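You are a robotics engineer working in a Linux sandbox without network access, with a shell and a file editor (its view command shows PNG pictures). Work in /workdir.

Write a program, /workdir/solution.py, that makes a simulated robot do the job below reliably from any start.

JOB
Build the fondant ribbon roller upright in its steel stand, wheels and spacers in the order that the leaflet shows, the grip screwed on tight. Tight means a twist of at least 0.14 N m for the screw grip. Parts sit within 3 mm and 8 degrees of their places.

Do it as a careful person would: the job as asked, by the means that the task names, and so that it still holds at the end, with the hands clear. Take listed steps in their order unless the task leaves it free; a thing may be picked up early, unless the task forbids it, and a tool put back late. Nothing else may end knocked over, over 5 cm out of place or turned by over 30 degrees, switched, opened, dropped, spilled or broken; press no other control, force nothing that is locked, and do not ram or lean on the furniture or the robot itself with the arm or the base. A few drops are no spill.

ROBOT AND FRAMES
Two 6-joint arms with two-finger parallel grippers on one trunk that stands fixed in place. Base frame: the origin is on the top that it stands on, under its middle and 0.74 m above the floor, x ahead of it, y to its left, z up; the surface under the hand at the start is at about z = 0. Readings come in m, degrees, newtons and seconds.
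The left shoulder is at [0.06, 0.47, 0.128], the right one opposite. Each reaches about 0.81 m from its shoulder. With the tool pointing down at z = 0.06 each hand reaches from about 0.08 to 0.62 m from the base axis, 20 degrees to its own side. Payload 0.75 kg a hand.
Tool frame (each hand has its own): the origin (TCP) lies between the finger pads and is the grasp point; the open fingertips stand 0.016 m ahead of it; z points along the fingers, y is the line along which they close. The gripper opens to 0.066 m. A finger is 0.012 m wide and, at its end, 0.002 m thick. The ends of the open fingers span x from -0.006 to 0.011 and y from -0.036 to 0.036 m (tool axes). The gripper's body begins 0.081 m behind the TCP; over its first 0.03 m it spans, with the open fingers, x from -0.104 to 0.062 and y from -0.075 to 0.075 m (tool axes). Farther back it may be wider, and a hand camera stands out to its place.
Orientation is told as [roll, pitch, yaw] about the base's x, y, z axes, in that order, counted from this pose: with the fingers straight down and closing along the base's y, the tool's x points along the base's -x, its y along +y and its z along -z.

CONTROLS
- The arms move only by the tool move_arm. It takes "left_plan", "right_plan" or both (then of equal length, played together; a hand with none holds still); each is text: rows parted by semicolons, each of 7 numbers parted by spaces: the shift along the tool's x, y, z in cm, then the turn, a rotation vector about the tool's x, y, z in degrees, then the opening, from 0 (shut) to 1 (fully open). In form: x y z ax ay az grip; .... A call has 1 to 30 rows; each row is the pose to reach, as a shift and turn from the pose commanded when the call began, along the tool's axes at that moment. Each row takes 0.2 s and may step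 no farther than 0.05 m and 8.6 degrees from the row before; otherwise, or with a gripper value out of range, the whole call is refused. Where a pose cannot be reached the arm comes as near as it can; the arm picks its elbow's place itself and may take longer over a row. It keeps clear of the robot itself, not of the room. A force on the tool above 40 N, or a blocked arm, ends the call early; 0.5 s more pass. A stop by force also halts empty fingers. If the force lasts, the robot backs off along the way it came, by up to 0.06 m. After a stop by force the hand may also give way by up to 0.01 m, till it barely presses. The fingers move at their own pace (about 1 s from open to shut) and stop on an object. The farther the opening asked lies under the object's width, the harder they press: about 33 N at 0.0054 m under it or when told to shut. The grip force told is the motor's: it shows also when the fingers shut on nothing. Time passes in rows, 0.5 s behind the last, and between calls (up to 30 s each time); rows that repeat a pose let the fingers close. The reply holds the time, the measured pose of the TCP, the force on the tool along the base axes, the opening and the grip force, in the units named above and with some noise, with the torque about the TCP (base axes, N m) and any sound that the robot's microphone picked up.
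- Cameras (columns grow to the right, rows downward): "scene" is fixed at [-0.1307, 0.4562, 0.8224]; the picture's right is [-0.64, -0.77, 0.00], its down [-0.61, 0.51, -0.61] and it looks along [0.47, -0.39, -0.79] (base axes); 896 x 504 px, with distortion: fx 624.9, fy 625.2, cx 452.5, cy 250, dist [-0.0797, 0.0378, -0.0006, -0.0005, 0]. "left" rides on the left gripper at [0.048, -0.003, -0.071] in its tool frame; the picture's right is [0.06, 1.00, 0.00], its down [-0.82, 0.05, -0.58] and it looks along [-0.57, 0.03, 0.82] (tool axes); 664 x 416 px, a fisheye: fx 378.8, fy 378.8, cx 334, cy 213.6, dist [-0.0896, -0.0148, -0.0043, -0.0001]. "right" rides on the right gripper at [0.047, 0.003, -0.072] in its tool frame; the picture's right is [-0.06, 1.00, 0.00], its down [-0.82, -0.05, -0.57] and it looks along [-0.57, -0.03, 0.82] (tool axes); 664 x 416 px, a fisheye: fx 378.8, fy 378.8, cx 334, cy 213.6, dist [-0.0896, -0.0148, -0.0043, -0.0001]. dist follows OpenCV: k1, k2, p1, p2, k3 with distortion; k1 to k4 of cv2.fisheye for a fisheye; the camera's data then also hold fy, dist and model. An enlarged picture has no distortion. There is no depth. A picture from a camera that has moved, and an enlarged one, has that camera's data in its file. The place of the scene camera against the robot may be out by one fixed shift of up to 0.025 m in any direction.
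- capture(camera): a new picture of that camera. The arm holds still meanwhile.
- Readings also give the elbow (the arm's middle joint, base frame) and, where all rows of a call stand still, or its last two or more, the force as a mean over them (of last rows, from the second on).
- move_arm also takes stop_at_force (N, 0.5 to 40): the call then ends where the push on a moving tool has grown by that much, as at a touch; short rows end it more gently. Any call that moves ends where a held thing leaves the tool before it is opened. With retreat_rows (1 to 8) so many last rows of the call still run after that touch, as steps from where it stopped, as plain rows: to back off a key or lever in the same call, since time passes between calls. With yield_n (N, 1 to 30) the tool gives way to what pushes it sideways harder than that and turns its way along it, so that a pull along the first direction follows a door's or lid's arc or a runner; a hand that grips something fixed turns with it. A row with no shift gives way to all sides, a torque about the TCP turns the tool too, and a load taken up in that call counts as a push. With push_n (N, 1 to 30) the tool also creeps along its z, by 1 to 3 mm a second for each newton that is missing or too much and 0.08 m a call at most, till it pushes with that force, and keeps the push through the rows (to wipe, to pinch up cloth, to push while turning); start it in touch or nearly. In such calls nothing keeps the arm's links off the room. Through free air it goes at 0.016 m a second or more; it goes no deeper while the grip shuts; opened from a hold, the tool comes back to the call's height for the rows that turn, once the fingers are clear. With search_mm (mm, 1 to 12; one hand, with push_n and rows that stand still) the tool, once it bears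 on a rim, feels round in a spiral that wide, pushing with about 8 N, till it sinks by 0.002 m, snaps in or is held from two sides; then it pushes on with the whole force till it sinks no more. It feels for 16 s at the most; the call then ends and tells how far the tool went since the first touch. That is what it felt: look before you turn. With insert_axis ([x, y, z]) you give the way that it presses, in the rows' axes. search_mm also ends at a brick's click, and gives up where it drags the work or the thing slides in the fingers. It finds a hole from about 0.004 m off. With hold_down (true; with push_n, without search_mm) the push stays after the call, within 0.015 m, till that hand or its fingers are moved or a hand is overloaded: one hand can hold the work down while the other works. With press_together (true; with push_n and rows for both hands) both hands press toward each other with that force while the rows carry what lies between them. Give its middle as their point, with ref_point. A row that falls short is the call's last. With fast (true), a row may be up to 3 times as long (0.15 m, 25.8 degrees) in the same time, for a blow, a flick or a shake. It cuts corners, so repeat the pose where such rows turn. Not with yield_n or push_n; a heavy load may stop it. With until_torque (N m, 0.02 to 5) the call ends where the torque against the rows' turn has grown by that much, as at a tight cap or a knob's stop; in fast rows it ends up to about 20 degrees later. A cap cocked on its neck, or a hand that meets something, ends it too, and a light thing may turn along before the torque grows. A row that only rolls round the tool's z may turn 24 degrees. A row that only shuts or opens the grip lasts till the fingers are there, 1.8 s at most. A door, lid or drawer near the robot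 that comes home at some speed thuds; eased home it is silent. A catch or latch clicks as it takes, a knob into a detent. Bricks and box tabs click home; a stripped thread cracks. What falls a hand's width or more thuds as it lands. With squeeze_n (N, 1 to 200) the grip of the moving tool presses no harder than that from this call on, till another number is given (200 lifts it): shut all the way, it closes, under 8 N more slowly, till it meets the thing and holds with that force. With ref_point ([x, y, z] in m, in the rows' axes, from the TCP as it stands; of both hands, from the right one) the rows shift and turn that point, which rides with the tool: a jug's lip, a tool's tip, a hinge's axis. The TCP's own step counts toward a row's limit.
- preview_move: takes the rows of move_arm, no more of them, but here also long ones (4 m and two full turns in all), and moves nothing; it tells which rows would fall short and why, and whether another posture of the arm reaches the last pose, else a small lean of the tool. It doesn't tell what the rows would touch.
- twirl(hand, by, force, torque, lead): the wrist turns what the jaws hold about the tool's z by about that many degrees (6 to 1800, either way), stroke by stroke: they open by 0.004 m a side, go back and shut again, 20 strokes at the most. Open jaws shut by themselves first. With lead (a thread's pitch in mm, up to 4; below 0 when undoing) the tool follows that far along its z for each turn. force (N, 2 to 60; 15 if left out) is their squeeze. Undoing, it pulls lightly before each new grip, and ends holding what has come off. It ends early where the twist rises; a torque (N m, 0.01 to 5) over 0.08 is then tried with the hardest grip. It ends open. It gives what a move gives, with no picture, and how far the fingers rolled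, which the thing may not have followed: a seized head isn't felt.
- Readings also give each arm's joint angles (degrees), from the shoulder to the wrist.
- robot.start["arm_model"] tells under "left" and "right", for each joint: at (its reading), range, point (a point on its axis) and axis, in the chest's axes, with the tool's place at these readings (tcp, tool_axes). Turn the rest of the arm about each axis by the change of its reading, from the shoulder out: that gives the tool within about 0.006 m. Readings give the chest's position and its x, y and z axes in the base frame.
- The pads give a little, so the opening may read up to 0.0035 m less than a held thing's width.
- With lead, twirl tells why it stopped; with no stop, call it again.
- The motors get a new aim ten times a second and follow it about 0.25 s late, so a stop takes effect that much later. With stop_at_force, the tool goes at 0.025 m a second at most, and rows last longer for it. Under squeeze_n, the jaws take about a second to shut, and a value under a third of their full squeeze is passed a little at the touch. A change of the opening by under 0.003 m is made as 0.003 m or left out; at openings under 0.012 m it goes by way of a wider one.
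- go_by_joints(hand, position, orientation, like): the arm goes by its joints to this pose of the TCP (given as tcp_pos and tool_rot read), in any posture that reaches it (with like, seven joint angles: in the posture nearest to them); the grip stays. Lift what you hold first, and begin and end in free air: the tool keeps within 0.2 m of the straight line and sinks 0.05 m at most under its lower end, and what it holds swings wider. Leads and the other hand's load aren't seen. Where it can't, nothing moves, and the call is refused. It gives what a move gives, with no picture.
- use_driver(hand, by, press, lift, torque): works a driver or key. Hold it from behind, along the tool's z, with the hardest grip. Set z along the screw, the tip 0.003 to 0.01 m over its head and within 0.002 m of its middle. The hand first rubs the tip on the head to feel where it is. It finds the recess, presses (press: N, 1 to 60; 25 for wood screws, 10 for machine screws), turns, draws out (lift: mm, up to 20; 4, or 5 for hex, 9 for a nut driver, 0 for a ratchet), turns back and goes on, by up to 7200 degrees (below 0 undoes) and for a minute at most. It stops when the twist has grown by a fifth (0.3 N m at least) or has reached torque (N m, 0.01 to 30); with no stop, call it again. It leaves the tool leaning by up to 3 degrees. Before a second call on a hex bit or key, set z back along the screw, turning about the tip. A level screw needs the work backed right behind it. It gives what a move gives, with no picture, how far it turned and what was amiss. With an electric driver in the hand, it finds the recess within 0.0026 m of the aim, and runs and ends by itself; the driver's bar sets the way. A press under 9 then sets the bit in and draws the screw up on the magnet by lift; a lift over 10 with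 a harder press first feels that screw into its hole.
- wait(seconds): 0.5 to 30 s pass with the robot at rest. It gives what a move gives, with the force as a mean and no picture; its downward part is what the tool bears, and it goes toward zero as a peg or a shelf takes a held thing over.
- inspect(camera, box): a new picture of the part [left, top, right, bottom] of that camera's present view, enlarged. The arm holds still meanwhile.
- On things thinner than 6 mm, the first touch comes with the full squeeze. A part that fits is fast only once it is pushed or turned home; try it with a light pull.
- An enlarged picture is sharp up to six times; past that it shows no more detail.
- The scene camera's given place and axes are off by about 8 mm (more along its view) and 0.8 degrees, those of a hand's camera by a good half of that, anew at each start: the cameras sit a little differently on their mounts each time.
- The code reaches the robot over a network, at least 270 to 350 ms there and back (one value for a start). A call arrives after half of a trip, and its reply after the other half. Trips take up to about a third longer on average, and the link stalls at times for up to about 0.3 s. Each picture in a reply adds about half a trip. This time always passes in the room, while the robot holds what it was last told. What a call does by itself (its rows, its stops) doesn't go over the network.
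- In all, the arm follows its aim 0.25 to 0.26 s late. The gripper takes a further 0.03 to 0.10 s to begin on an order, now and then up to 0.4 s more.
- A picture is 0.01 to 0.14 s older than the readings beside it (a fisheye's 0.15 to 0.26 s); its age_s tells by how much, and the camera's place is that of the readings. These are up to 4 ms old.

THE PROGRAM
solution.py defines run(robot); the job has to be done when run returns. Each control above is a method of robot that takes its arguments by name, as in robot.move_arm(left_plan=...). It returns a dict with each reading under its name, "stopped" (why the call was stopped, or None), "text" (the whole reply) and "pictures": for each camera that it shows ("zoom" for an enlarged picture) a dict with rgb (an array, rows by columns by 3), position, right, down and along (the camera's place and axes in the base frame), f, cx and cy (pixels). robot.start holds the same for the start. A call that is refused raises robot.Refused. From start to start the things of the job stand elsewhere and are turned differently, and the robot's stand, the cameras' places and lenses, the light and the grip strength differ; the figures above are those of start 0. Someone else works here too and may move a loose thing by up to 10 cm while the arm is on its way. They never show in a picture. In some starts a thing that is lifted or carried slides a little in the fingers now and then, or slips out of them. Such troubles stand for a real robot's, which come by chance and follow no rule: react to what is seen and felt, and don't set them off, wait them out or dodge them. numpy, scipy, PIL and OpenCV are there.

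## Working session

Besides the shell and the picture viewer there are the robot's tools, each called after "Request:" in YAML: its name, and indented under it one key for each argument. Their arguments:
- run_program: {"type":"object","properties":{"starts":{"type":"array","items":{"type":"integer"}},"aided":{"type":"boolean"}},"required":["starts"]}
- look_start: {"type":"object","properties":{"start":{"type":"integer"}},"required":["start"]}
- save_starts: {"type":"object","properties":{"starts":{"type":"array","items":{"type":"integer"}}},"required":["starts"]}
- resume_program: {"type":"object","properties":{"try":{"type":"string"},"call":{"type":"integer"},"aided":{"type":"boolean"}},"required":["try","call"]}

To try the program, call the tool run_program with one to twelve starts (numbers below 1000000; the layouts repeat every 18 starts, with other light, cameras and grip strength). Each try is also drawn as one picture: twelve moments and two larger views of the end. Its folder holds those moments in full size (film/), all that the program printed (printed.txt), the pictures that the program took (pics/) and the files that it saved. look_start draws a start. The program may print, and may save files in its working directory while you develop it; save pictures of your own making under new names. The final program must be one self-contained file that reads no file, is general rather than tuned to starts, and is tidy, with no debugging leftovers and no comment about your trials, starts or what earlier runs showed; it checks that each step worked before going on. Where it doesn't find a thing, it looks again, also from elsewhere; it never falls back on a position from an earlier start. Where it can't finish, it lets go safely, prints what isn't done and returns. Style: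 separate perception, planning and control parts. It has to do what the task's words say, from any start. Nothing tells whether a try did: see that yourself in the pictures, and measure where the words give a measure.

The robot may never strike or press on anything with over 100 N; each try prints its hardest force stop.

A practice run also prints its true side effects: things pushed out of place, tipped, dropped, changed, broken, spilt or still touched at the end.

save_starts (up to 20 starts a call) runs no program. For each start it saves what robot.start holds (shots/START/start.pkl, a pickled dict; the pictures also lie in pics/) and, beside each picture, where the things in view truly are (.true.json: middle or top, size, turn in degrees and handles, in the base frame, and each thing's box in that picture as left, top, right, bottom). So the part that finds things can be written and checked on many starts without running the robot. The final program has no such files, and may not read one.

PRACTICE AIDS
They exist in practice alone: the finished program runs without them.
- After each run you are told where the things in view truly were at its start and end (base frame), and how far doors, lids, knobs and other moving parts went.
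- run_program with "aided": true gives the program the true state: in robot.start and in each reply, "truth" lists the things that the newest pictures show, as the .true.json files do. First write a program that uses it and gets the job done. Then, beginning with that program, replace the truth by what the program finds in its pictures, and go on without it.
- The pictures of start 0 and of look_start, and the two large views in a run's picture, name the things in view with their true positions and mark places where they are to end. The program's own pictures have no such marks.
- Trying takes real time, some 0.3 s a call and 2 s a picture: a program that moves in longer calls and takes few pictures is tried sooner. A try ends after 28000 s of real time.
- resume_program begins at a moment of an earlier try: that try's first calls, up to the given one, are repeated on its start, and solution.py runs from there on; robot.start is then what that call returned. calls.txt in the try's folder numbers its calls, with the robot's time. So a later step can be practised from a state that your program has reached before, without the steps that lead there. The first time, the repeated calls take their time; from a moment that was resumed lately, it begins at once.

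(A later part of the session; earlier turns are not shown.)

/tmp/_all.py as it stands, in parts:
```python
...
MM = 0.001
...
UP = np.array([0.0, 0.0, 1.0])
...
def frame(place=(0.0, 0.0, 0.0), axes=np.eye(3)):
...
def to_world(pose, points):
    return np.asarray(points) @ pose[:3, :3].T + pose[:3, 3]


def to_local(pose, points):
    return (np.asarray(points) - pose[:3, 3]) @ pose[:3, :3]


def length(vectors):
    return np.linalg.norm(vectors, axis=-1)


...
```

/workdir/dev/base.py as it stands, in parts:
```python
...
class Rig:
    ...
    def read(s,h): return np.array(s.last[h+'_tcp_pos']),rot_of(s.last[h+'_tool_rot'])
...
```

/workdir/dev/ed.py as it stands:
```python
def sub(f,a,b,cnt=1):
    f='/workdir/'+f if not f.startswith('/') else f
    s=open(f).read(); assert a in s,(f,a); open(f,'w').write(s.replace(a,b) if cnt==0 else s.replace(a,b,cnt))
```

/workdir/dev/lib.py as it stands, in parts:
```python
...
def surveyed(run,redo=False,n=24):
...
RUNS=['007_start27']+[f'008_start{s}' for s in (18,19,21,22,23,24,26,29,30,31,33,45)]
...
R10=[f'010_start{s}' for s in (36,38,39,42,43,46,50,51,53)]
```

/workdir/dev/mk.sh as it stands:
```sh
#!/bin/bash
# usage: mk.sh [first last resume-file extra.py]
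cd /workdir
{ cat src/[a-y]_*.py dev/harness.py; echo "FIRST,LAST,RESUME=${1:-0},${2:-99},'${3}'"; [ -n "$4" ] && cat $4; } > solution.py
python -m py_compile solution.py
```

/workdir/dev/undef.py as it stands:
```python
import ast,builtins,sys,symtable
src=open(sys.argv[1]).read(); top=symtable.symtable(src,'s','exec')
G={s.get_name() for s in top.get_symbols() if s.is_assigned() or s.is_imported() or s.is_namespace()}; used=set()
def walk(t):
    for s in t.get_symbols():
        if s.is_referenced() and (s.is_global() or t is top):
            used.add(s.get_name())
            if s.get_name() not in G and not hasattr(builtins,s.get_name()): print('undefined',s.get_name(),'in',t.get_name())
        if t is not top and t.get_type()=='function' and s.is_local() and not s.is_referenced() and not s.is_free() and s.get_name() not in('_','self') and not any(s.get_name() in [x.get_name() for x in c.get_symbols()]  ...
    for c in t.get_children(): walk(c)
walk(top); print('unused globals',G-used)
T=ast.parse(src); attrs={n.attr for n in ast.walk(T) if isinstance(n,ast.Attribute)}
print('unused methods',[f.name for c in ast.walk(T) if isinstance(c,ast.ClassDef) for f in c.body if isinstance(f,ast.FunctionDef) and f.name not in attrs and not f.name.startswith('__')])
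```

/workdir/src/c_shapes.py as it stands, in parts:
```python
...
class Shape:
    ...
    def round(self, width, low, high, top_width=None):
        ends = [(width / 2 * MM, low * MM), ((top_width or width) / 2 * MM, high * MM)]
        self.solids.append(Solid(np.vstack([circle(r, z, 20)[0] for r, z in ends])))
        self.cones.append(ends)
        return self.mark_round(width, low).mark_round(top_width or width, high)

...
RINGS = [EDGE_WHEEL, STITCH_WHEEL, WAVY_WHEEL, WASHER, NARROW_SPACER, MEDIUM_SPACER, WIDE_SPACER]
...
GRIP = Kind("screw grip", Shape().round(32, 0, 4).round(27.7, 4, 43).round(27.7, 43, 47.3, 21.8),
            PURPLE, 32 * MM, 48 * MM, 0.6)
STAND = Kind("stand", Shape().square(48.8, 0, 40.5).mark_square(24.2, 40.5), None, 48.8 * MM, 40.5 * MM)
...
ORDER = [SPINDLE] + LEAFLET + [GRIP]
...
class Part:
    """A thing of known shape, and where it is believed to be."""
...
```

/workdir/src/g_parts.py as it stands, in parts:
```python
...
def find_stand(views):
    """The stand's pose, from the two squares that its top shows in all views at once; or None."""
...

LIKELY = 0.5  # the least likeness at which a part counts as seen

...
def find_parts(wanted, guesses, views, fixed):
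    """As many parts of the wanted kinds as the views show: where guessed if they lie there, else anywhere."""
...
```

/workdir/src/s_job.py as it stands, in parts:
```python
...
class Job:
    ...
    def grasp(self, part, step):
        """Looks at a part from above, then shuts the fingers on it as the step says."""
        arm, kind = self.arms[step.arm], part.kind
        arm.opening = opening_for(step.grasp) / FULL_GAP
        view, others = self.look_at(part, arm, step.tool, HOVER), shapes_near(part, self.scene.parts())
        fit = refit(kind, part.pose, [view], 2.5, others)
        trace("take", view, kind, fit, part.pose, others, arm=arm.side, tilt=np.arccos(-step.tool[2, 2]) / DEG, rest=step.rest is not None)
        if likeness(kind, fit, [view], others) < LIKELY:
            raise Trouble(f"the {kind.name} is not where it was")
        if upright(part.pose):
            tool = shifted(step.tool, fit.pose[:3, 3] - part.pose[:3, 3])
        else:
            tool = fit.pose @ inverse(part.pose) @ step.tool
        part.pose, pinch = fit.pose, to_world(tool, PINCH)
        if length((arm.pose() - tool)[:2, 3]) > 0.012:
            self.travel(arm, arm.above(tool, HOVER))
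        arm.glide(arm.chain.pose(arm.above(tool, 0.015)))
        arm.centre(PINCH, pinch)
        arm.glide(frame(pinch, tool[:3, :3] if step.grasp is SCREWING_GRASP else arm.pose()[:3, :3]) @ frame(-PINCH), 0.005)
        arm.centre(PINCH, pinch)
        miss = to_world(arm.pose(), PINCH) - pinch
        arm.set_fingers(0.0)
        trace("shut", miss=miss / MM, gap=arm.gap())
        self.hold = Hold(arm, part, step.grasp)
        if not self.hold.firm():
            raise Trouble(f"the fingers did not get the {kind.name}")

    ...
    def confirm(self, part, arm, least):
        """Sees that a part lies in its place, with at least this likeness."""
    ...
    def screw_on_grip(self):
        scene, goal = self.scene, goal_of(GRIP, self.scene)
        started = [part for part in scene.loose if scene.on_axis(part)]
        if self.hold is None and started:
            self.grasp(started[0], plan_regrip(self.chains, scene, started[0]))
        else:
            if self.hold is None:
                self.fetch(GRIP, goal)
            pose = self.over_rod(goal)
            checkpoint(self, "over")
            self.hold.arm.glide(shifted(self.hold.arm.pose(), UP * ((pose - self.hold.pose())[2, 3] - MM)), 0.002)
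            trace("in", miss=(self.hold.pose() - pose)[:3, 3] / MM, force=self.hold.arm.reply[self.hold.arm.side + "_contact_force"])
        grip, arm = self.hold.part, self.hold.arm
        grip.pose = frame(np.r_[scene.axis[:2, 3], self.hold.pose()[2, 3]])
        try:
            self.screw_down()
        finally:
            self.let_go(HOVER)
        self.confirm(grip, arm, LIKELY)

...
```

```bash
cd /workdir; export OMP_NUM_THREADS=1 OPENBLAS_NUM_THREADS=1; cat > /tmp/e.py <<'E'
exec(open('/workdir/dev/ed.py').read())
sub('src/c_shapes.py','PURPLE, 32 * MM, 48 * MM, 0.6)','PURPLE, 32 * MM, 48 * MM, 0.55)')
sub('src/g_parts.py','''LIKELY = 0.5  # the least likeness at which a part counts as seen''','''LIKELY, PLAUSIBLE = 0.5, 0.4  # the least likeness at which a part counts as seen: anywhere, and where it is expected''')
sub('src/p_control.py','< LIKELY','< PLAUSIBLE')
sub('src/s_job.py','others) < LIKELY','others) < PLAUSIBLE')
sub('src/s_job.py','self.confirm(grip, arm, LIKELY)','self.confirm(grip, arm, PLAUSIBLE)')
E
python /tmp/e.py; cat > dev/t38.py <<'E'
exec(open('/workdir/dev/lib.py').read())
K={k.name:k for k in RINGS}; LOG=[]
def trace(tag,**k): LOG.append((k['kind'],k['score'],k['at']))
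for run in (RUNS+R10)[int(sys.argv[1])::2]:
    R=surveyed(run); t=time.time(); LOG.clear(); st=find_stand(R.views)
    P=find_parts(ORDER,[Part(K[n],frame(p)) for n,p in R.rings],R.views,[Part(STAND,st)]); o=[]
    for p in P:
        c=to_local(R.W,to_world(p.pose,UP*p.kind.height/2)); T=[t for t in R.T if p.kind.name in t['name']]
        e=min([length(np.array(t['centre'])-c) for t in T],default=np.nan)
        if not e<.002: o.append(f'{p.kind.name} off {e*1000:.1f}')
    sc=lambda name:np.round(sorted([s for n,s,a in LOG if n==name])[::-1][:4],2)
    print(run,len(P),f'{time.time()-t:.0f}s',o,sc('spindle'),sc('screw grip'),round(min(s for n,s,a in LOG if n in K),2),flush=True)
E
timeout 570 python dev/t38.py 0 & timeout 570 python dev/t38.py 1; wait
```

```text
008_start18 13 18s [] [0.87 0.62 0.32 0.3 ] [0.98 0.98 0.47 0.46] 1.03
007_start27 13 19s [] [0.82 0.51 0.33 0.29] [0.98 0.97 0.45 0.42] 1.0
008_start19 13 17s [] [0.91 0.62 0.53 0.28] [1.11 1.11 0.43 0.42] 0.95
008_start21 13 18s [] [0.82 0.45 0.3  0.26] [0.99 0.97 0.44 0.43] 0.91
008_start22 13 17s [] [0.92 0.44 0.3  0.26] [0.97 0.95 0.5  0.5 ] 1.02
008_start23 13 18s [] [0.79 0.65 0.27 0.26] [1.09 1.08 0.46 0.45] 0.96
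008_start26 13 17s [] [1.04 0.94 0.3  0.28] [1.13 1.13 0.47 0.46] 0.96
008_start24 13 30s [] [0.89 0.88 0.23 0.22] [0.86 0.8  0.41 0.36] 0.63
008_start30 13 18s ['screw grip off 2.1'] [0.65 0.38 0.37 0.26] [0.97 0.93 0.42 0.41] 0.96
008_start29 13 17s [] [0.82 0.51 0.29 0.25] [0.9  0.86 0.4  0.36] 0.81
008_start33 13 19s [] [0.78 0.41 0.39 0.35] [1.02 1.02 0.6  0.5 ] 0.95
008_start31 13 19s [] [0.84 0.5  0.48 0.48] [1.   1.   0.54 0.42] 0.79
008_start45 13 17s [] [0.88 0.44 0.27 0.27] [1.06 1.06 0.46 0.4 ] 1.0
010_start36 13 19s [] [0.73 0.63 0.49 0.27] [0.94 0.94 0.46 0.44] 0.85
010_start38 13 17s [] [0.76 0.41 0.33 0.25] [0.97 0.93 0.59 0.47] 0.86
010_start39 13 17s [] [0.85 0.46 0.34 0.33] [1.03 1.02 0.44 0.4 ] 0.97
010_start42 13 19s [] [1.   0.89 0.3  0.25] [1.01 0.98 0.39 0.36] 0.92
010_start43 13 20s [] [0.86 0.51 0.4  0.29] [1.03 1.02 0.45 0.4 ] 0.9
010_start46 13 18s [] [0.73 0.5  0.33 0.26] [0.84 0.83 0.39 0.36] 0.84
010_start50 13 16s [] [0.86 0.45 0.36 0.34] [1.1  1.07 0.46 0.41] 0.83
010_start51 13 17s [] [0.85 0.46 0.4  0.31] [1.02 0.97 0.49 0.43] 0.87
010_start53 13 16s [] [0.81 0.47 0.33 0.32] [1.03 0.98 0.46 0.45] 0.96
```

```bash
cd /workdir && bash dev/mk.sh && python dev/undef.py solution.py | grep -v "unused local"; wc -l src/*.py solution.py; ls runs | tail -20
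```

```text
unused globals {'_os', 'yaw', 'run'}
unused methods ['persistent_id', 'persistent_load']
    33 src/a_head.py
   132 src/b_geometry.py
   203 src/c_shapes.py
   218 src/d_view.py
    72 src/e_rings.py
   118 src/f_calib.py
   242 src/g_parts.py
    52 src/h_clutter.py
   145 src/k_room.py
   150 src/l_grasps.py
    61 src/m_paths.py
    49 src/n_looks.py
   243 src/p_control.py
   342 src/s_job.py
  2125 solution.py
  4185 total
008_start26
008_start29
008_start30
008_start31
008_start33
008_start45
009_start27
009_start29
010_start36
010_start38
010_start39
010_start40
010_start42
010_start43
010_start44
010_start46
010_start50
010_start51
010_start52
010_start53
```

```bash
cd /workdir && cat src/p_control.py
```

```text
# ----------------------------------------------------------------------------
# Control: soft joints with friction
# ----------------------------------------------------------------------------


class Friction:
    """How far each joint's command has to lead its reading; learnt from every free move.

    The lead is a sum of: a constant, sag under load, friction, and friction that grows with load.
    """

    TYPICAL = np.array([[0, 0, 0.20, 0], [0, -0.19, 0.60, 0.07], [0, -0.10, 0.45, 0],
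                        [0, -0.2, 0.12, 0.7], [0, 0, 0.22, 0], [0, 0, 0.23, 0]]) * DEG
    DOUBT = np.array([[0.02, 0, 0.06, 0], [0.1, 0.04, 0.15, 0.02], [0.1, 0.04, 0.15, 0],
                      [0.02, 0.2, 0.06, 0.2], [0.02, 0.2, 0.06, 0], [0.02, 0, 0.06, 0]]) * DEG
    NOISE = 0.15 * DEG

    def __init__(self, chain):
        self.chain = chain
        self.weights = self.TYPICAL.copy()
        self.doubt = np.array([np.diag(row**2) for row in self.DOUBT])

    def terms(self, joints, heading):
        load = self.chain.load(joints)
        return np.stack([np.ones(6), load, heading, heading * np.abs(load)], 1)

    def lead(self, joints, heading):
        return np.sum(self.terms(joints, heading) * self.weights, 1)

    def learn(self, joints, heading, lead, moved):
        terms = self.terms(joints, heading)
        surprise = lead - self.lead(joints, heading)
        for k in np.flatnonzero(moved & (np.abs(surprise) < 5 * self.NOISE)):
            spread = self.doubt[k] @ terms[k]
            gain = spread / (terms[k] @ spread + self.NOISE**2)
            self.weights[k] += gain * surprise[k]
            self.doubt[k] -= np.outer(gain, spread)


class Arm:
    """One arm. Poses and joint angles that go in and out are true ones, not readings."""

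    ROW_SHIFT, ROW_TURN = 0.048, 8.3 * DEG

    def __init__(self, robot, side):
        self.robot, self.side, self.reply = robot, side, robot.start
        self.outward = 1 if side == "left" else -1
        self.read_chain = Chain(np.add(robot.start["chest position"], robot.start["arm_model"][side]["point"][1]))
        self.calibration = Calibration(self.read_chain, self.read_pose(), robot.start["pictures"][side])
        self.chain = self.calibration.chain
        self.first_view = View(robot.start["pictures"][side], self.calibration, self.gap())
        self.friction = Friction(self.read_chain)
        self.opening = 1.0
        self.synchronise()

    def read_pose(self):
        turn = Rotation.from_euler("xyz", self.reply[self.side + "_tool_rot"], degrees=True)
        return frame(self.reply[self.side + "_tcp_pos"], turn.as_matrix() @ FINGERS_DOWN)

    def readings(self):
        return self.read_chain.joints(self.read_pose(), stretch=True)

    def joints(self):
        return self.readings() + self.calibration.offsets

    def pose(self):
        return self.chain.pose(self.joints())

    def gap(self):
        return self.reply[self.side + "_finger_gap"]

    def width(self):
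        """How far apart the fingers may be during the next move."""
        return max(self.gap(), self.opening * FULL_GAP)

    def look(self):
        return View(self.robot.capture(camera=self.side)["pictures"][self.side], self.calibration, self.gap())

    def outlook(self, joints):
        """A view without a picture of its own: it tells what the camera would see in this posture."""
        view = copy.copy(self.first_view)
        view.joints, view.fingers = joints - self.calibration.offsets, finger_solids(self.width())
        view.place()
        return view

    def look_closely(self, points):
        """An enlarged picture of the part of the hand's view that holds these points."""
        pixels = self.outlook(self.joints()).project(points)
        low, high = np.clip([pixels.min(0) - 15, pixels.max(0) + 15], 0, self.first_view.rgb.shape[1::-1]).astype(int).tolist()
        return View(self.robot.inspect(camera=self.side, box=low + high)["pictures"]["zoom"], self.calibration, self.gap())

    def synchronise(self):
        """Makes the robot's commanded pose known again, by commanding the place where the arm is."""
        self.heading = np.zeros(6)
        self.command = self.readings() + self.friction.lead(self.readings(), self.heading)
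        pose = self.read_chain.pose(self.command)
        angles = Rotation.from_matrix(pose[:3, :3] @ FINGERS_DOWN).as_euler("xyz", degrees=True)
        self.reply = self.robot.go_by_joints(hand=self.side, position=pose[:3, 3].tolist(), orientation=angles.tolist(),
                                             like=list(self.reply[self.side + "_joint angles"]))

    def send(self, commands, **options):
        """Plays joint commands as rows, adding rows where a step would be too long."""
        rows = [self.command]
        for command in commands:
            step = inverse(self.read_chain.pose(rows[-1])) @ self.read_chain.pose(command)
            count = int(max(length(step[:3, 3]) / self.ROW_SHIFT, length(rotation_vector(step[:3, :3])) / self.ROW_TURN)) + 1
            rows += list(np.linspace(rows[-1], command, count + 1)[1:])
        for chunk in np.array_split(np.array(rows[1:]), (len(rows) - 2) // 30 + 1):
            steps = inverse(self.read_chain.pose(self.command)) @ self.read_chain.pose(chunk)
            numbers = np.c_[steps[:, :3, 3] * 100, rotation_vector(steps[:, :3, :3]) / DEG, [self.opening] * len(chunk)]
            plan = "; ".join(" ".join(f"{number:.4f}" for number in row) for row in numbers)
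            self.reply = self.robot.move_arm(**{self.side + "_plan": plan}, **options)
            self.command = chunk[-1]
            if self.reply["stopped"]:
                stopped = self.reply["stopped"]
                self.synchronise()
                raise Stopped(f"the {self.side} arm stopped: {stopped}")

    def follow(self, path, bias=0.0, **options):
        """Runs along a path of joint angles, each command leading by what friction and sag will take."""
        if not np.isfinite(path).all():
            raise Trouble("a move lies out of the arm's reach")
        held, commands, run = self.readings(), [], np.zeros(6)
        for joints in path - self.calibration.offsets:
            moving = np.abs(joints - held) > 0.08 * DEG
            heading = np.where(moving, np.sign(joints - held), self.heading)
            run = np.where(heading == self.heading, run, 0) + moving * np.abs(joints - held)
            bias = np.where(heading == self.heading, bias, 0)
            self.heading, held = heading, np.where(moving, joints, held)
            commands.append(held + self.friction.lead(held, heading) + bias)
        self.send(commands + commands[-1:], **options)
        if not options:
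            self.friction.learn(self.readings(), self.heading, self.command - self.readings(), run > DEG)

    def glide(self, pose, step=0.012, **options):
        """Moves the tool straight to a pose; joints that go on as before keep the lead that they have shown to need."""
        bias = self.command - self.readings() - self.friction.lead(self.readings(), self.heading)
        self.follow(straight(self.chain, self.pose(), pose, step), np.clip(bias, -0.15 * DEG, 0.15 * DEG), **options)

    def above(self, pose, height):
        joints = raised(self.chain, pose, height, slack=8 * DEG)
        if joints is None:
            raise Trouble(f"the {self.side} hand cannot get high enough")
        return joints

    def rise(self, height, step=0.012):
        self.glide(self.chain.pose(self.above(self.pose(), height)), step)

    def sink(self, depth):
        """Lowers the tool slowly, and no farther than until it meets something."""
        with contextlib.suppress(Stopped):
            self.glide(shifted(self.pose(), -UP * depth), 0.004, stop_at_force=15)

    def centre(self, point, target):
        """Brings a point of the tool frame straight over a target, with the wrist alone: its joints stick least."""
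        for _ in range(3):
            lever = self.pose()[:3, :3] @ point
            miss = (target - self.pose()[:3, 3] - lever)[:2]
            if length(miss) < 0.7 * MM:
                break
            jacobian = self.chain.jacobian(self.joints())[:, 3:5]
            effect = (jacobian[:3] + np.cross(jacobian[3:].T, lever).T)[:2]
            change = np.r_[0, 0, 0, np.linalg.solve(effect.T @ effect + 0.03**2 * np.eye(2), effect.T @ miss), 0]
            heading = np.where(np.abs(change) > 0.03 * DEG, np.sign(change), self.heading)
            turned = self.readings() + change + self.friction.lead(self.readings(), 0.85 * heading)
            command = np.where(heading == self.heading, self.command + change, turned)
            self.heading = heading
            self.send([command, command])

    def feel_for_hole(self):
        """Lets the robot feel round for a hole under the held part, and push the part in."""
        with contextlib.suppress(Stopped):
            self.send([self.command] * 2, push_n=6, search_mm=4, insert_axis=(-UP @ self.read_pose()[:3, :3]).tolist())
            self.synchronise()

    def screw(self, axis, spin, pitch=0.0, step=8 * DEG, **options):
        """Turns the tool about the z axis of a pose until its last joint stands at spin; tells whether the twist stopped it."""
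        try:
            self.follow(helix(self.chain, self.pose(), axis, spin - self.joints()[5], pitch, step), **options)
        except Stopped as stop:
            if "torque" not in str(stop):
                raise
            return True
        return False

    def set_fingers(self, gap, squeeze=200):
        self.opening = gap / FULL_GAP
        self.send([self.command] * 2, squeeze_n=squeeze)


class Hold:
    """A part in a hand."""

    def __init__(self, arm, part, grasp):
        self.arm, self.part, self.grasp = arm, part, grasp
        self.held = inverse(arm.pose()) @ part.pose  # the part's pose in the tool frame
        self.setbacks = 0

    def firm(self):
        return self.arm.opening == 0 and abs(self.arm.gap() - self.grasp.width) < 6 * MM

    def pose(self):
        return self.arm.pose() @ self.held

    def tool_for(self, pose):
        return pose @ inverse(self.held)

    def load(self):
        return to_world(self.held, np.vstack([solid.surface(10 * MM) for solid in self.part.kind.shape.solids]))

    def check(self, others=()):
        """Makes sure that the part is still between the fingers, and sees how it sits there now; returns the view."""
        kind = self.part.kind
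        if not self.firm():
            raise Trouble(f"the fingers do not hold the {kind.name}")
        view = self.arm.look()
        fit = fit_in_hand(kind, self.held, view, others)
        trace("hand", view, kind, fit, view.tool @ self.held, others)
        if likeness(kind, fit, [view], others) < PLAUSIBLE:
            raise Trouble(f"the {kind.name} cannot be made out between the fingers")
        self.held = inverse(view.tool) @ fit.pose
        return view

    def check_shank(self, points):
        """Sees in an enlarged picture, which shows the given points too, how the held spindle's shank is turned."""
        view = self.arm.look_closely(np.vstack([points, to_world(self.pose(), circle(0.018, FLANGE_TOP, 8)[0])]))
        fit = fit_shank(view.tool @ self.held, view)
        trace("shank", view, SHANK, fit, view.tool @ self.held, [(SPINDLE.shape.__class__().round(30, 58, 62), fit.pose)])
        if fit.support < 0.3:
            raise Trouble("the spindle's shank cannot be made out")
        self.held = inverse(view.tool) @ fit.pose
        return view

    def bring_over(self, pose, check=True):
        """Brings the part to a pose from just above it, where it may be checked once more."""
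        self.arm.glide(shifted(self.tool_for(pose), UP * 6 * MM), 0.008)
        if check:
            self.check()
        self.arm.glide(self.tool_for(pose), 0.004)
        self.arm.centre(self.held[:3, 3], pose[:3, 3])
        trace("over", miss=(self.pose()[:3, 3] - pose[:3, 3]) / MM, turn=rotation_vector((self.pose() @ inverse(pose))[:3, :3]) / DEG)
```

```bash
cd /workdir && cat src/s_job.py
```

```text
# ----------------------------------------------------------------------------
# The job
# ----------------------------------------------------------------------------

ATTEMPTS = 7  # for each part
THREAD_PITCH = 2 * MM
STROKE = 115 * DEG  # while screwing, the last joint goes from minus this to plus this
SNUG, TIGHT = 0.08, 0.22  # N m; the job asks for at least 0.14


class Job:
    def __init__(self, robot):
        self.arms = [Arm(robot, side) for side in ("left", "right")]
        self.chains = [arm.chain for arm in self.arms]
        self.middle = np.array([0.28, 0.0, PEG_SEAT])  # of the work
        self.scene = self.busy = self.hold = None

    # Getting about

    def heights(self):
        return self.scene.heights(without=self.hold and self.hold.part)

    def travel(self, arm, joints):
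        """Brings one arm to a posture, after parking the other one."""
        if self.busy not in (None, arm):
            self.park(self.busy)
        self.busy = arm
        if np.abs(joints - arm.joints()).max() < DEG:
            return
        if self.scene is None:
            path = sweep(arm.chain, [arm.joints(), joints])
        else:
            path = route(arm.chain, self.heights(), arm.joints(), joints, arm.width(), self.hold and self.hold.load())
        arm.follow(path)
        if length((arm.pose() - arm.chain.pose(joints))[:3, 3]) > 0.025:
            raise Trouble(f"the {arm.side} hand did not get where it was sent")

    def park(self, arm):
        self.travel(arm, parking_posture(arm))
        self.busy = None

    # Looking round

    def visit(self, arm, aim, station):
        """Two views from a station, a sidestep apart; none if it is out of reach."""
        views = []
        for joints in station_postures(arm, aim, station):
            self.travel(arm, joints)
            views.append(arm.look())
        return views

    def look_at(self, part, arm, tool, rise):
        """A view of a part from about this far above a tool pose."""
        self.travel(arm, lookout(arm, self.heights(), tool, [rise], to_world(part.pose, skin(part.kind)[0][::5])))
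        return arm.look()

    def survey(self):
        """The first look round, which also calibrates the arms."""
        surveyor, views = Surveyor([arm.calibration for arm in self.arms]), []
        left, right = self.arms
        for arm in self.arms:
            self.park(arm)
        for stops in ([(left, STATIONS[0]), (right, STATIONS[0])], *([(arm, each) for each in STATIONS[1:]] for arm in (right, left))):
            for arm, station in stops:
                for view in self.visit(arm, self.middle, station):
                    views.append(view)
                    surveyor.add(view)
            known = [mark.place for mark in surveyor.landmarks if len(mark.seen) > 1]
            if len(known) > 4:
                self.middle = (np.min(known, 0) + np.max(known, 0)) / 2
        self.map_out(views, [Part(mark.kind, frame(mark.place)) for mark in surveyor.rings()])

    def look_again(self):
        """Finds anew where everything loose is, and whether the next part has got to its place after all."""
        scene, views = self.scene, []
        for arm in sorted(self.arms, key=lambda arm: arm is not self.busy):
            for station in STATIONS:
                views += self.visit(arm, self.middle, station)
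        kind, seat = ORDER[len(scene.built)], scene.seat()
        rises = np.arange(0, scene.tip()[2] - seat[2, 3], 3 * MM) if kind is GRIP else [0]
        self.map_out(views, [Part(kind, shifted(seat, UP * rise)) for rise in rises] + scene.loose)
        for part in scene.loose:
            if part.kind is kind and kind is not GRIP and np.allclose(part.pose[2], seat[2]) and scene.on_axis(part):
                scene.add_built(part)

    def map_out(self, views, guesses):
        """Makes the scene from the views; while something is missing, it looks from further places too."""
        scene, loose = self.scene, []
        for further in [[]] + FURTHER_LOOKS:
            for x, y, yaw in further:
                views += self.visit(self.arms[y < 0], np.array([x, y, PEG_SEAT]), (0, 0, yaw, -15, 0))
            if scene is None:
                stand = find_stand(views)
                if stand is None:
                    continue
                scene = Scene(stand)
            wanted = ORDER[len(scene.built):]
            loose = find_parts(wanted, loose + guesses, views, [scene.stand] + scene.built)
            if len(loose) == len(wanted):
                break
        if scene is None:
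            raise Trouble("the stand was not found")
        scene.update(loose, find_clutter(list(zip(views[::2], views[1::2]))))
        self.scene = scene
        trace("map", parts=len(loose), views=len(views), odd=[(p.kind.name, p.pose[:3, 3] / MM, p.pose[:3, 2]) for p in loose if not scene.on_peg(p)])

    # Taking and putting down

    def grasp(self, part, step):
        """Looks at a part from above, then shuts the fingers on it as the step says."""
        arm, kind = self.arms[step.arm], part.kind
        arm.opening = opening_for(step.grasp) / FULL_GAP
        view, others = self.look_at(part, arm, step.tool, HOVER), shapes_near(part, self.scene.parts())
        fit = refit(kind, part.pose, [view], 2.5, others)
        trace("take", view, kind, fit, part.pose, others, arm=arm.side, tilt=np.arccos(-step.tool[2, 2]) / DEG, rest=step.rest is not None)
        if likeness(kind, fit, [view], others) < PLAUSIBLE:
            raise Trouble(f"the {kind.name} is not where it was")
        if upright(part.pose):
            tool = shifted(step.tool, fit.pose[:3, 3] - part.pose[:3, 3])
        else:
            tool = fit.pose @ inverse(part.pose) @ step.tool
        part.pose, pinch = fit.pose, to_world(tool, PINCH)
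        if length((arm.pose() - tool)[:2, 3]) > 0.012:
            self.travel(arm, arm.above(tool, HOVER))
        arm.glide(arm.chain.pose(arm.above(tool, 0.015)))
        arm.centre(PINCH, pinch)
        arm.glide(frame(pinch, tool[:3, :3] if step.grasp is SCREWING_GRASP else arm.pose()[:3, :3]) @ frame(-PINCH), 0.005)
        arm.centre(PINCH, pinch)
        miss = to_world(arm.pose(), PINCH) - pinch
        arm.set_fingers(0.0)
        trace("shut", miss=miss / MM, gap=arm.gap())
        self.hold = Hold(arm, part, step.grasp)
        if not self.hold.firm():
            raise Trouble(f"the fingers did not get the {kind.name}")

    def let_go(self, rise):
        hold, self.hold = self.hold, None
        hold.arm.set_fingers(opening_for(hold.grasp))
        hold.arm.rise(rise)

    def placing(self, goal, spins=SPINS):
        hold = self.hold
        return best_placing(hold.arm.chain, self.heights(), goal, hold.held, opening_for(hold.grasp), spins)

    def put_down(self, goal, blind=False):
        hold, arm = self.hold, self.hold.arm
        pose = self.placing(goal)
        self.travel(arm, arm.above(hold.tool_for(pose), HOVER))
        if not blind:
            hold.check()
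        arm.glide(shifted(hold.tool_for(pose), UP * 0.012))
        arm.glide(shifted(hold.tool_for(pose), -UP * MM), 0.003)
        hold.part.pose = shifted(pose, (hold.pose() - pose)[:3, 3] * [1, 1, 0])
        trace("down", miss=(hold.pose() - pose)[:3, 3] / MM)
        self.let_go(HOVER)

    def set_aside(self):
        """Puts the held part on a free spot of the top, any way that it will rest."""
        rests = resting_poses(self.hold.part.kind, self.heights())
        poses = [shifted(rest, UP * gap * MM) for gap in range(0, 20, 4) for rest in rests]
        self.put_down(Goal(np.reshape(poses, (-1, 4, 4)), HOVER + 0.02), blind=True)

    def fetch(self, kind, goal):
        """Gets a part of this kind into a hand that can bring it to the goal, regrasping it where need be."""
        for _ in range(5):
            part = next((part for part in self.scene.loose if part.kind is kind), None)
            if part is None:
                raise Trouble(f"no loose {kind.name} was found")
            step = plan_step(self.chains, self.scene, part, goal)
            self.grasp(part, step)
            self.hold.arm.rise(HOVER, 0.008)
            if step.rest is None:
                return
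            self.put_down(Goal(step.rest[None], step.rest[2, 3] + HOVER))
        raise Trouble(f"the {kind.name} could not be taken the right way")

    # Building

    def look_past(self, pose, points):
        """Brings the held part near a pose, so that the camera sees points beyond it; checks the part and returns the view."""
        hold = self.hold
        self.travel(hold.arm, lookout(hold.arm, self.heights(), hold.tool_for(pose), (0.015, 0.03, 0.05), points, hold))
        return hold.check()

    def into_stand(self, goal):
        """Lowers the held spindle's shank into the stand's socket."""
        hold, arm, stand = self.hold, self.hold.arm, self.scene.stand
        rim = to_world(stand.pose, circle(0.03, STAND.height, 12)[0])
        for _ in range(2):  # the first look tells how to turn the wrist
            pose = self.placing(goal, SPINS[::6])
            over = frame(np.r_[pose[:2, 3], STAND.height + 6 * MM], pose[:3, :3])
            self.look_past(over, rim)
            view = hold.check_shank(rim)
        fit = fit_shape(STAND.shape, stand.pose, [view], freedom((1.5, 1.5, 0), (0, 0, 1)), [(SPINDLE.shape, hold.pose())])
        trace("stand", view, STAND, fit, stand.pose)
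        hold.bring_over(fit.pose @ inverse(stand.pose) @ over, check=False)
        arm.sink(hold.pose()[2, 3] - pose[2, 3])
        if hold.pose()[2, 3] > STAND.height - 0.012:
            trace("rim", miss=(hold.pose() - pose)[:3, 3] / MM)
            arm.feel_for_hole()
        hold.check(others=[(STAND.shape, stand.pose)])
        trace("in", miss=(hold.pose() - pose)[:3, 3] / MM)
        if hold.pose()[2, 3] > STAND.height - 0.012:
            raise Trouble("the spindle did not go into the socket")

    def over_rod(self, goal):
        """Brings the held part's hole to just over the rod's tip; returns the pose at which to let go."""
        hold, tip, axes = self.hold, self.scene.tip(), self.placing(goal)[:3, :3]
        view = self.look_past(frame(tip + UP * 5 * MM, axes), tip + circle(9 * MM, -2 * MM, 12)[0])
        pose = self.placing(Goal(frame(goal.poses[:, :3, 3], axes), goal.entry), SPINS[:1])
        fit = fit_shape(ROD_TIP, frame(tip), [view], freedom((2, 2, 0)), [(hold.part.kind.shape, view.tool @ hold.held)])
        trace("tip", view, ROD_TIP, fit, frame(tip))
        hold.bring_over(frame(fit.pose[:3, 3] + UP * 5 * MM, axes))
        return pose

    def onto_rod(self, goal):
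        """Lowers the held ring along the rod."""
        hold, scene = self.hold, self.scene
        pose = self.over_rod(goal)
        for _ in range(3):
            hold.arm.sink(hold.pose()[2, 3] - pose[2, 3])
            hold.check(others=[(SPINDLE.shape, scene.axis)])
            offset = hold.pose()[:3, 3] - scene.tip()
            trace("in", miss=(hold.pose() - pose)[:3, 3] / MM, drop=(pose - scene.seat())[2, 3] / MM)
            if offset[2] > -4 * MM or length(offset[:2]) > 7 * MM:
                raise Trouble(f"the {hold.part.kind.name} did not go onto the rod")
            if hold.pose()[2, 3] - pose[2, 3] < 0.012:
                return

    def confirm(self, part, arm, least):
        """Sees that a part lies in its place, with at least this likeness."""
        scene = self.scene
        part.pose, others = scene.seat(), [(other.kind.shape, other.pose) for other in scene.built[:1] or [scene.stand]]
        view = self.look_at(part, arm, arm.pose(), 0.0)
        fit = fit_shape(part.kind.shape, part.pose, [view], freedom((1.5, 1.5, 2)), others)
        trace("built", view, part.kind, fit, part.pose, others)
        if likeness(part.kind, fit, [view], others) < least or (fit.pose - part.pose)[2, 3] > 4 * MM:
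            raise Trouble(f"the {part.kind.name} is not seen in its place")
        scene.add_built(part)

    def mount(self, kind):
        """Brings the spindle or a ring to its place."""
        goal = goal_of(kind, self.scene)
        if self.hold is None:
            self.fetch(kind, goal)
        part, arm = self.hold.part, self.hold.arm
        (self.into_stand if kind is SPINDLE else self.onto_rod)(goal)
        self.let_go(self.scene.tip()[2] + 0.045 - arm.pose()[2, 3])
        self.confirm(part, arm, LIKELY / 2)  # it has just been seen going in

    def screw_down(self):
        """Turns the grip, stroke by stroke with a light squeeze, until it bites; then tightens it with the full one."""
        hold, arm = self.hold, self.hold.arm
        arm.screw(hold.pose(), -STROKE)
        arm.glide(shifted(arm.pose(), -UP * MM))
        start = np.r_[arm.chain.joints(hold.part.pose @ SCREWING_GRASP.pose, stretch=True)[:5], -STROKE]
        for _ in range(16):
            snug = arm.screw(hold.pose(), STROKE, THREAD_PITCH, until_torque=SNUG)
            trace("stroke", snug=snug, spin=arm.joints()[5] / DEG, at=(hold.pose() - self.scene.seat())[:3, 3] / MM, f=arm.reply[arm.side + "_contact_force"], t=arm.reply[arm.side + "_torque"], gap=arm.gap())
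            arm.set_fingers(opening_for(hold.grasp))
            arm.follow(sweep(arm.chain, [arm.joints(), start], 0.042))
            arm.set_fingers(0.0, squeeze=200 if snug else 15)
            hold.held = inverse(SCREWING_GRASP.pose)
            if not hold.firm():
                raise Trouble("the fingers did not get the screw grip")
            if snug:
                tight = arm.screw(hold.pose(), -STROKE / 2, step=1.5 * DEG, until_torque=TIGHT)
                trace("tighten", tight=tight, spin=arm.joints()[5] / DEG)
                if tight:
                    return
        raise Trouble("the screw grip does not come tight")

    def screw_on_grip(self):
        scene, goal = self.scene, goal_of(GRIP, self.scene)
        started = [part for part in scene.loose if scene.on_axis(part)]
        if self.hold is None and started:
            self.grasp(started[0], plan_regrip(self.chains, scene, started[0]))
        else:
            if self.hold is None:
                self.fetch(GRIP, goal)
            pose = self.over_rod(goal)
            checkpoint(self, "over")
            self.hold.arm.glide(shifted(self.hold.arm.pose(), UP * ((pose - self.hold.pose())[2, 3] - MM)), 0.002)
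            trace("in", miss=(self.hold.pose() - pose)[:3, 3] / MM, force=self.hold.arm.reply[self.hold.arm.side + "_contact_force"])
        grip, arm = self.hold.part, self.hold.arm
        grip.pose = frame(np.r_[scene.axis[:2, 3], self.hold.pose()[2, 3]])
        try:
            self.screw_down()
        finally:
            self.let_go(HOVER)
        self.confirm(grip, arm, PLAUSIBLE)

    # Setbacks

    def get_clear(self):
        """Lifts the working hand away from the work, with the part if it still holds that."""
        arm = self.busy
        if arm is not None:
            if not (self.hold and self.hold.firm()):
                self.hold = None
                arm.set_fingers(np.clip(arm.gap() + 0.016, 0.04, FULL_GAP))
            arm.rise(max(0.21 - arm.pose()[2, 3], 0.02), 0.008)

    def recover(self):
        """After a setback: a part in the hand gets a second try, then a new grasp; else everything is looked at again."""
        self.get_clear()
        if self.hold:
            self.hold.setbacks += 1
            if self.hold.setbacks < 3:
                return
            self.set_aside()
        for arm in self.arms:
            arm.opening = 1.0
        self.look_again()

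    def reach_stage(self, count):
        """Works, with several attempts, until the scene is known and the first count parts are in their places."""
        for attempt in range(ATTEMPTS):
            try:
                if self.scene is None:
                    self.survey()
                elif attempt:
                    self.recover()
                if len(self.scene.built) < count:
                    kind = ORDER[count - 1]
                    self.screw_on_grip() if kind is GRIP else self.mount(kind)
                return
            except Trouble as trouble:
                print(f"Step {count}: {trouble}.")
                trace("trouble", job=self)
        raise Trouble(f"the {ORDER[count - 1].name} could not be put in its place")

    def withdraw(self):
        """Puts down whatever is still held, and takes the hands away."""
        if self.hold:
            self.get_clear()
        if self.hold:
            self.set_aside()
        if self.busy:
            self.park(self.busy)
```

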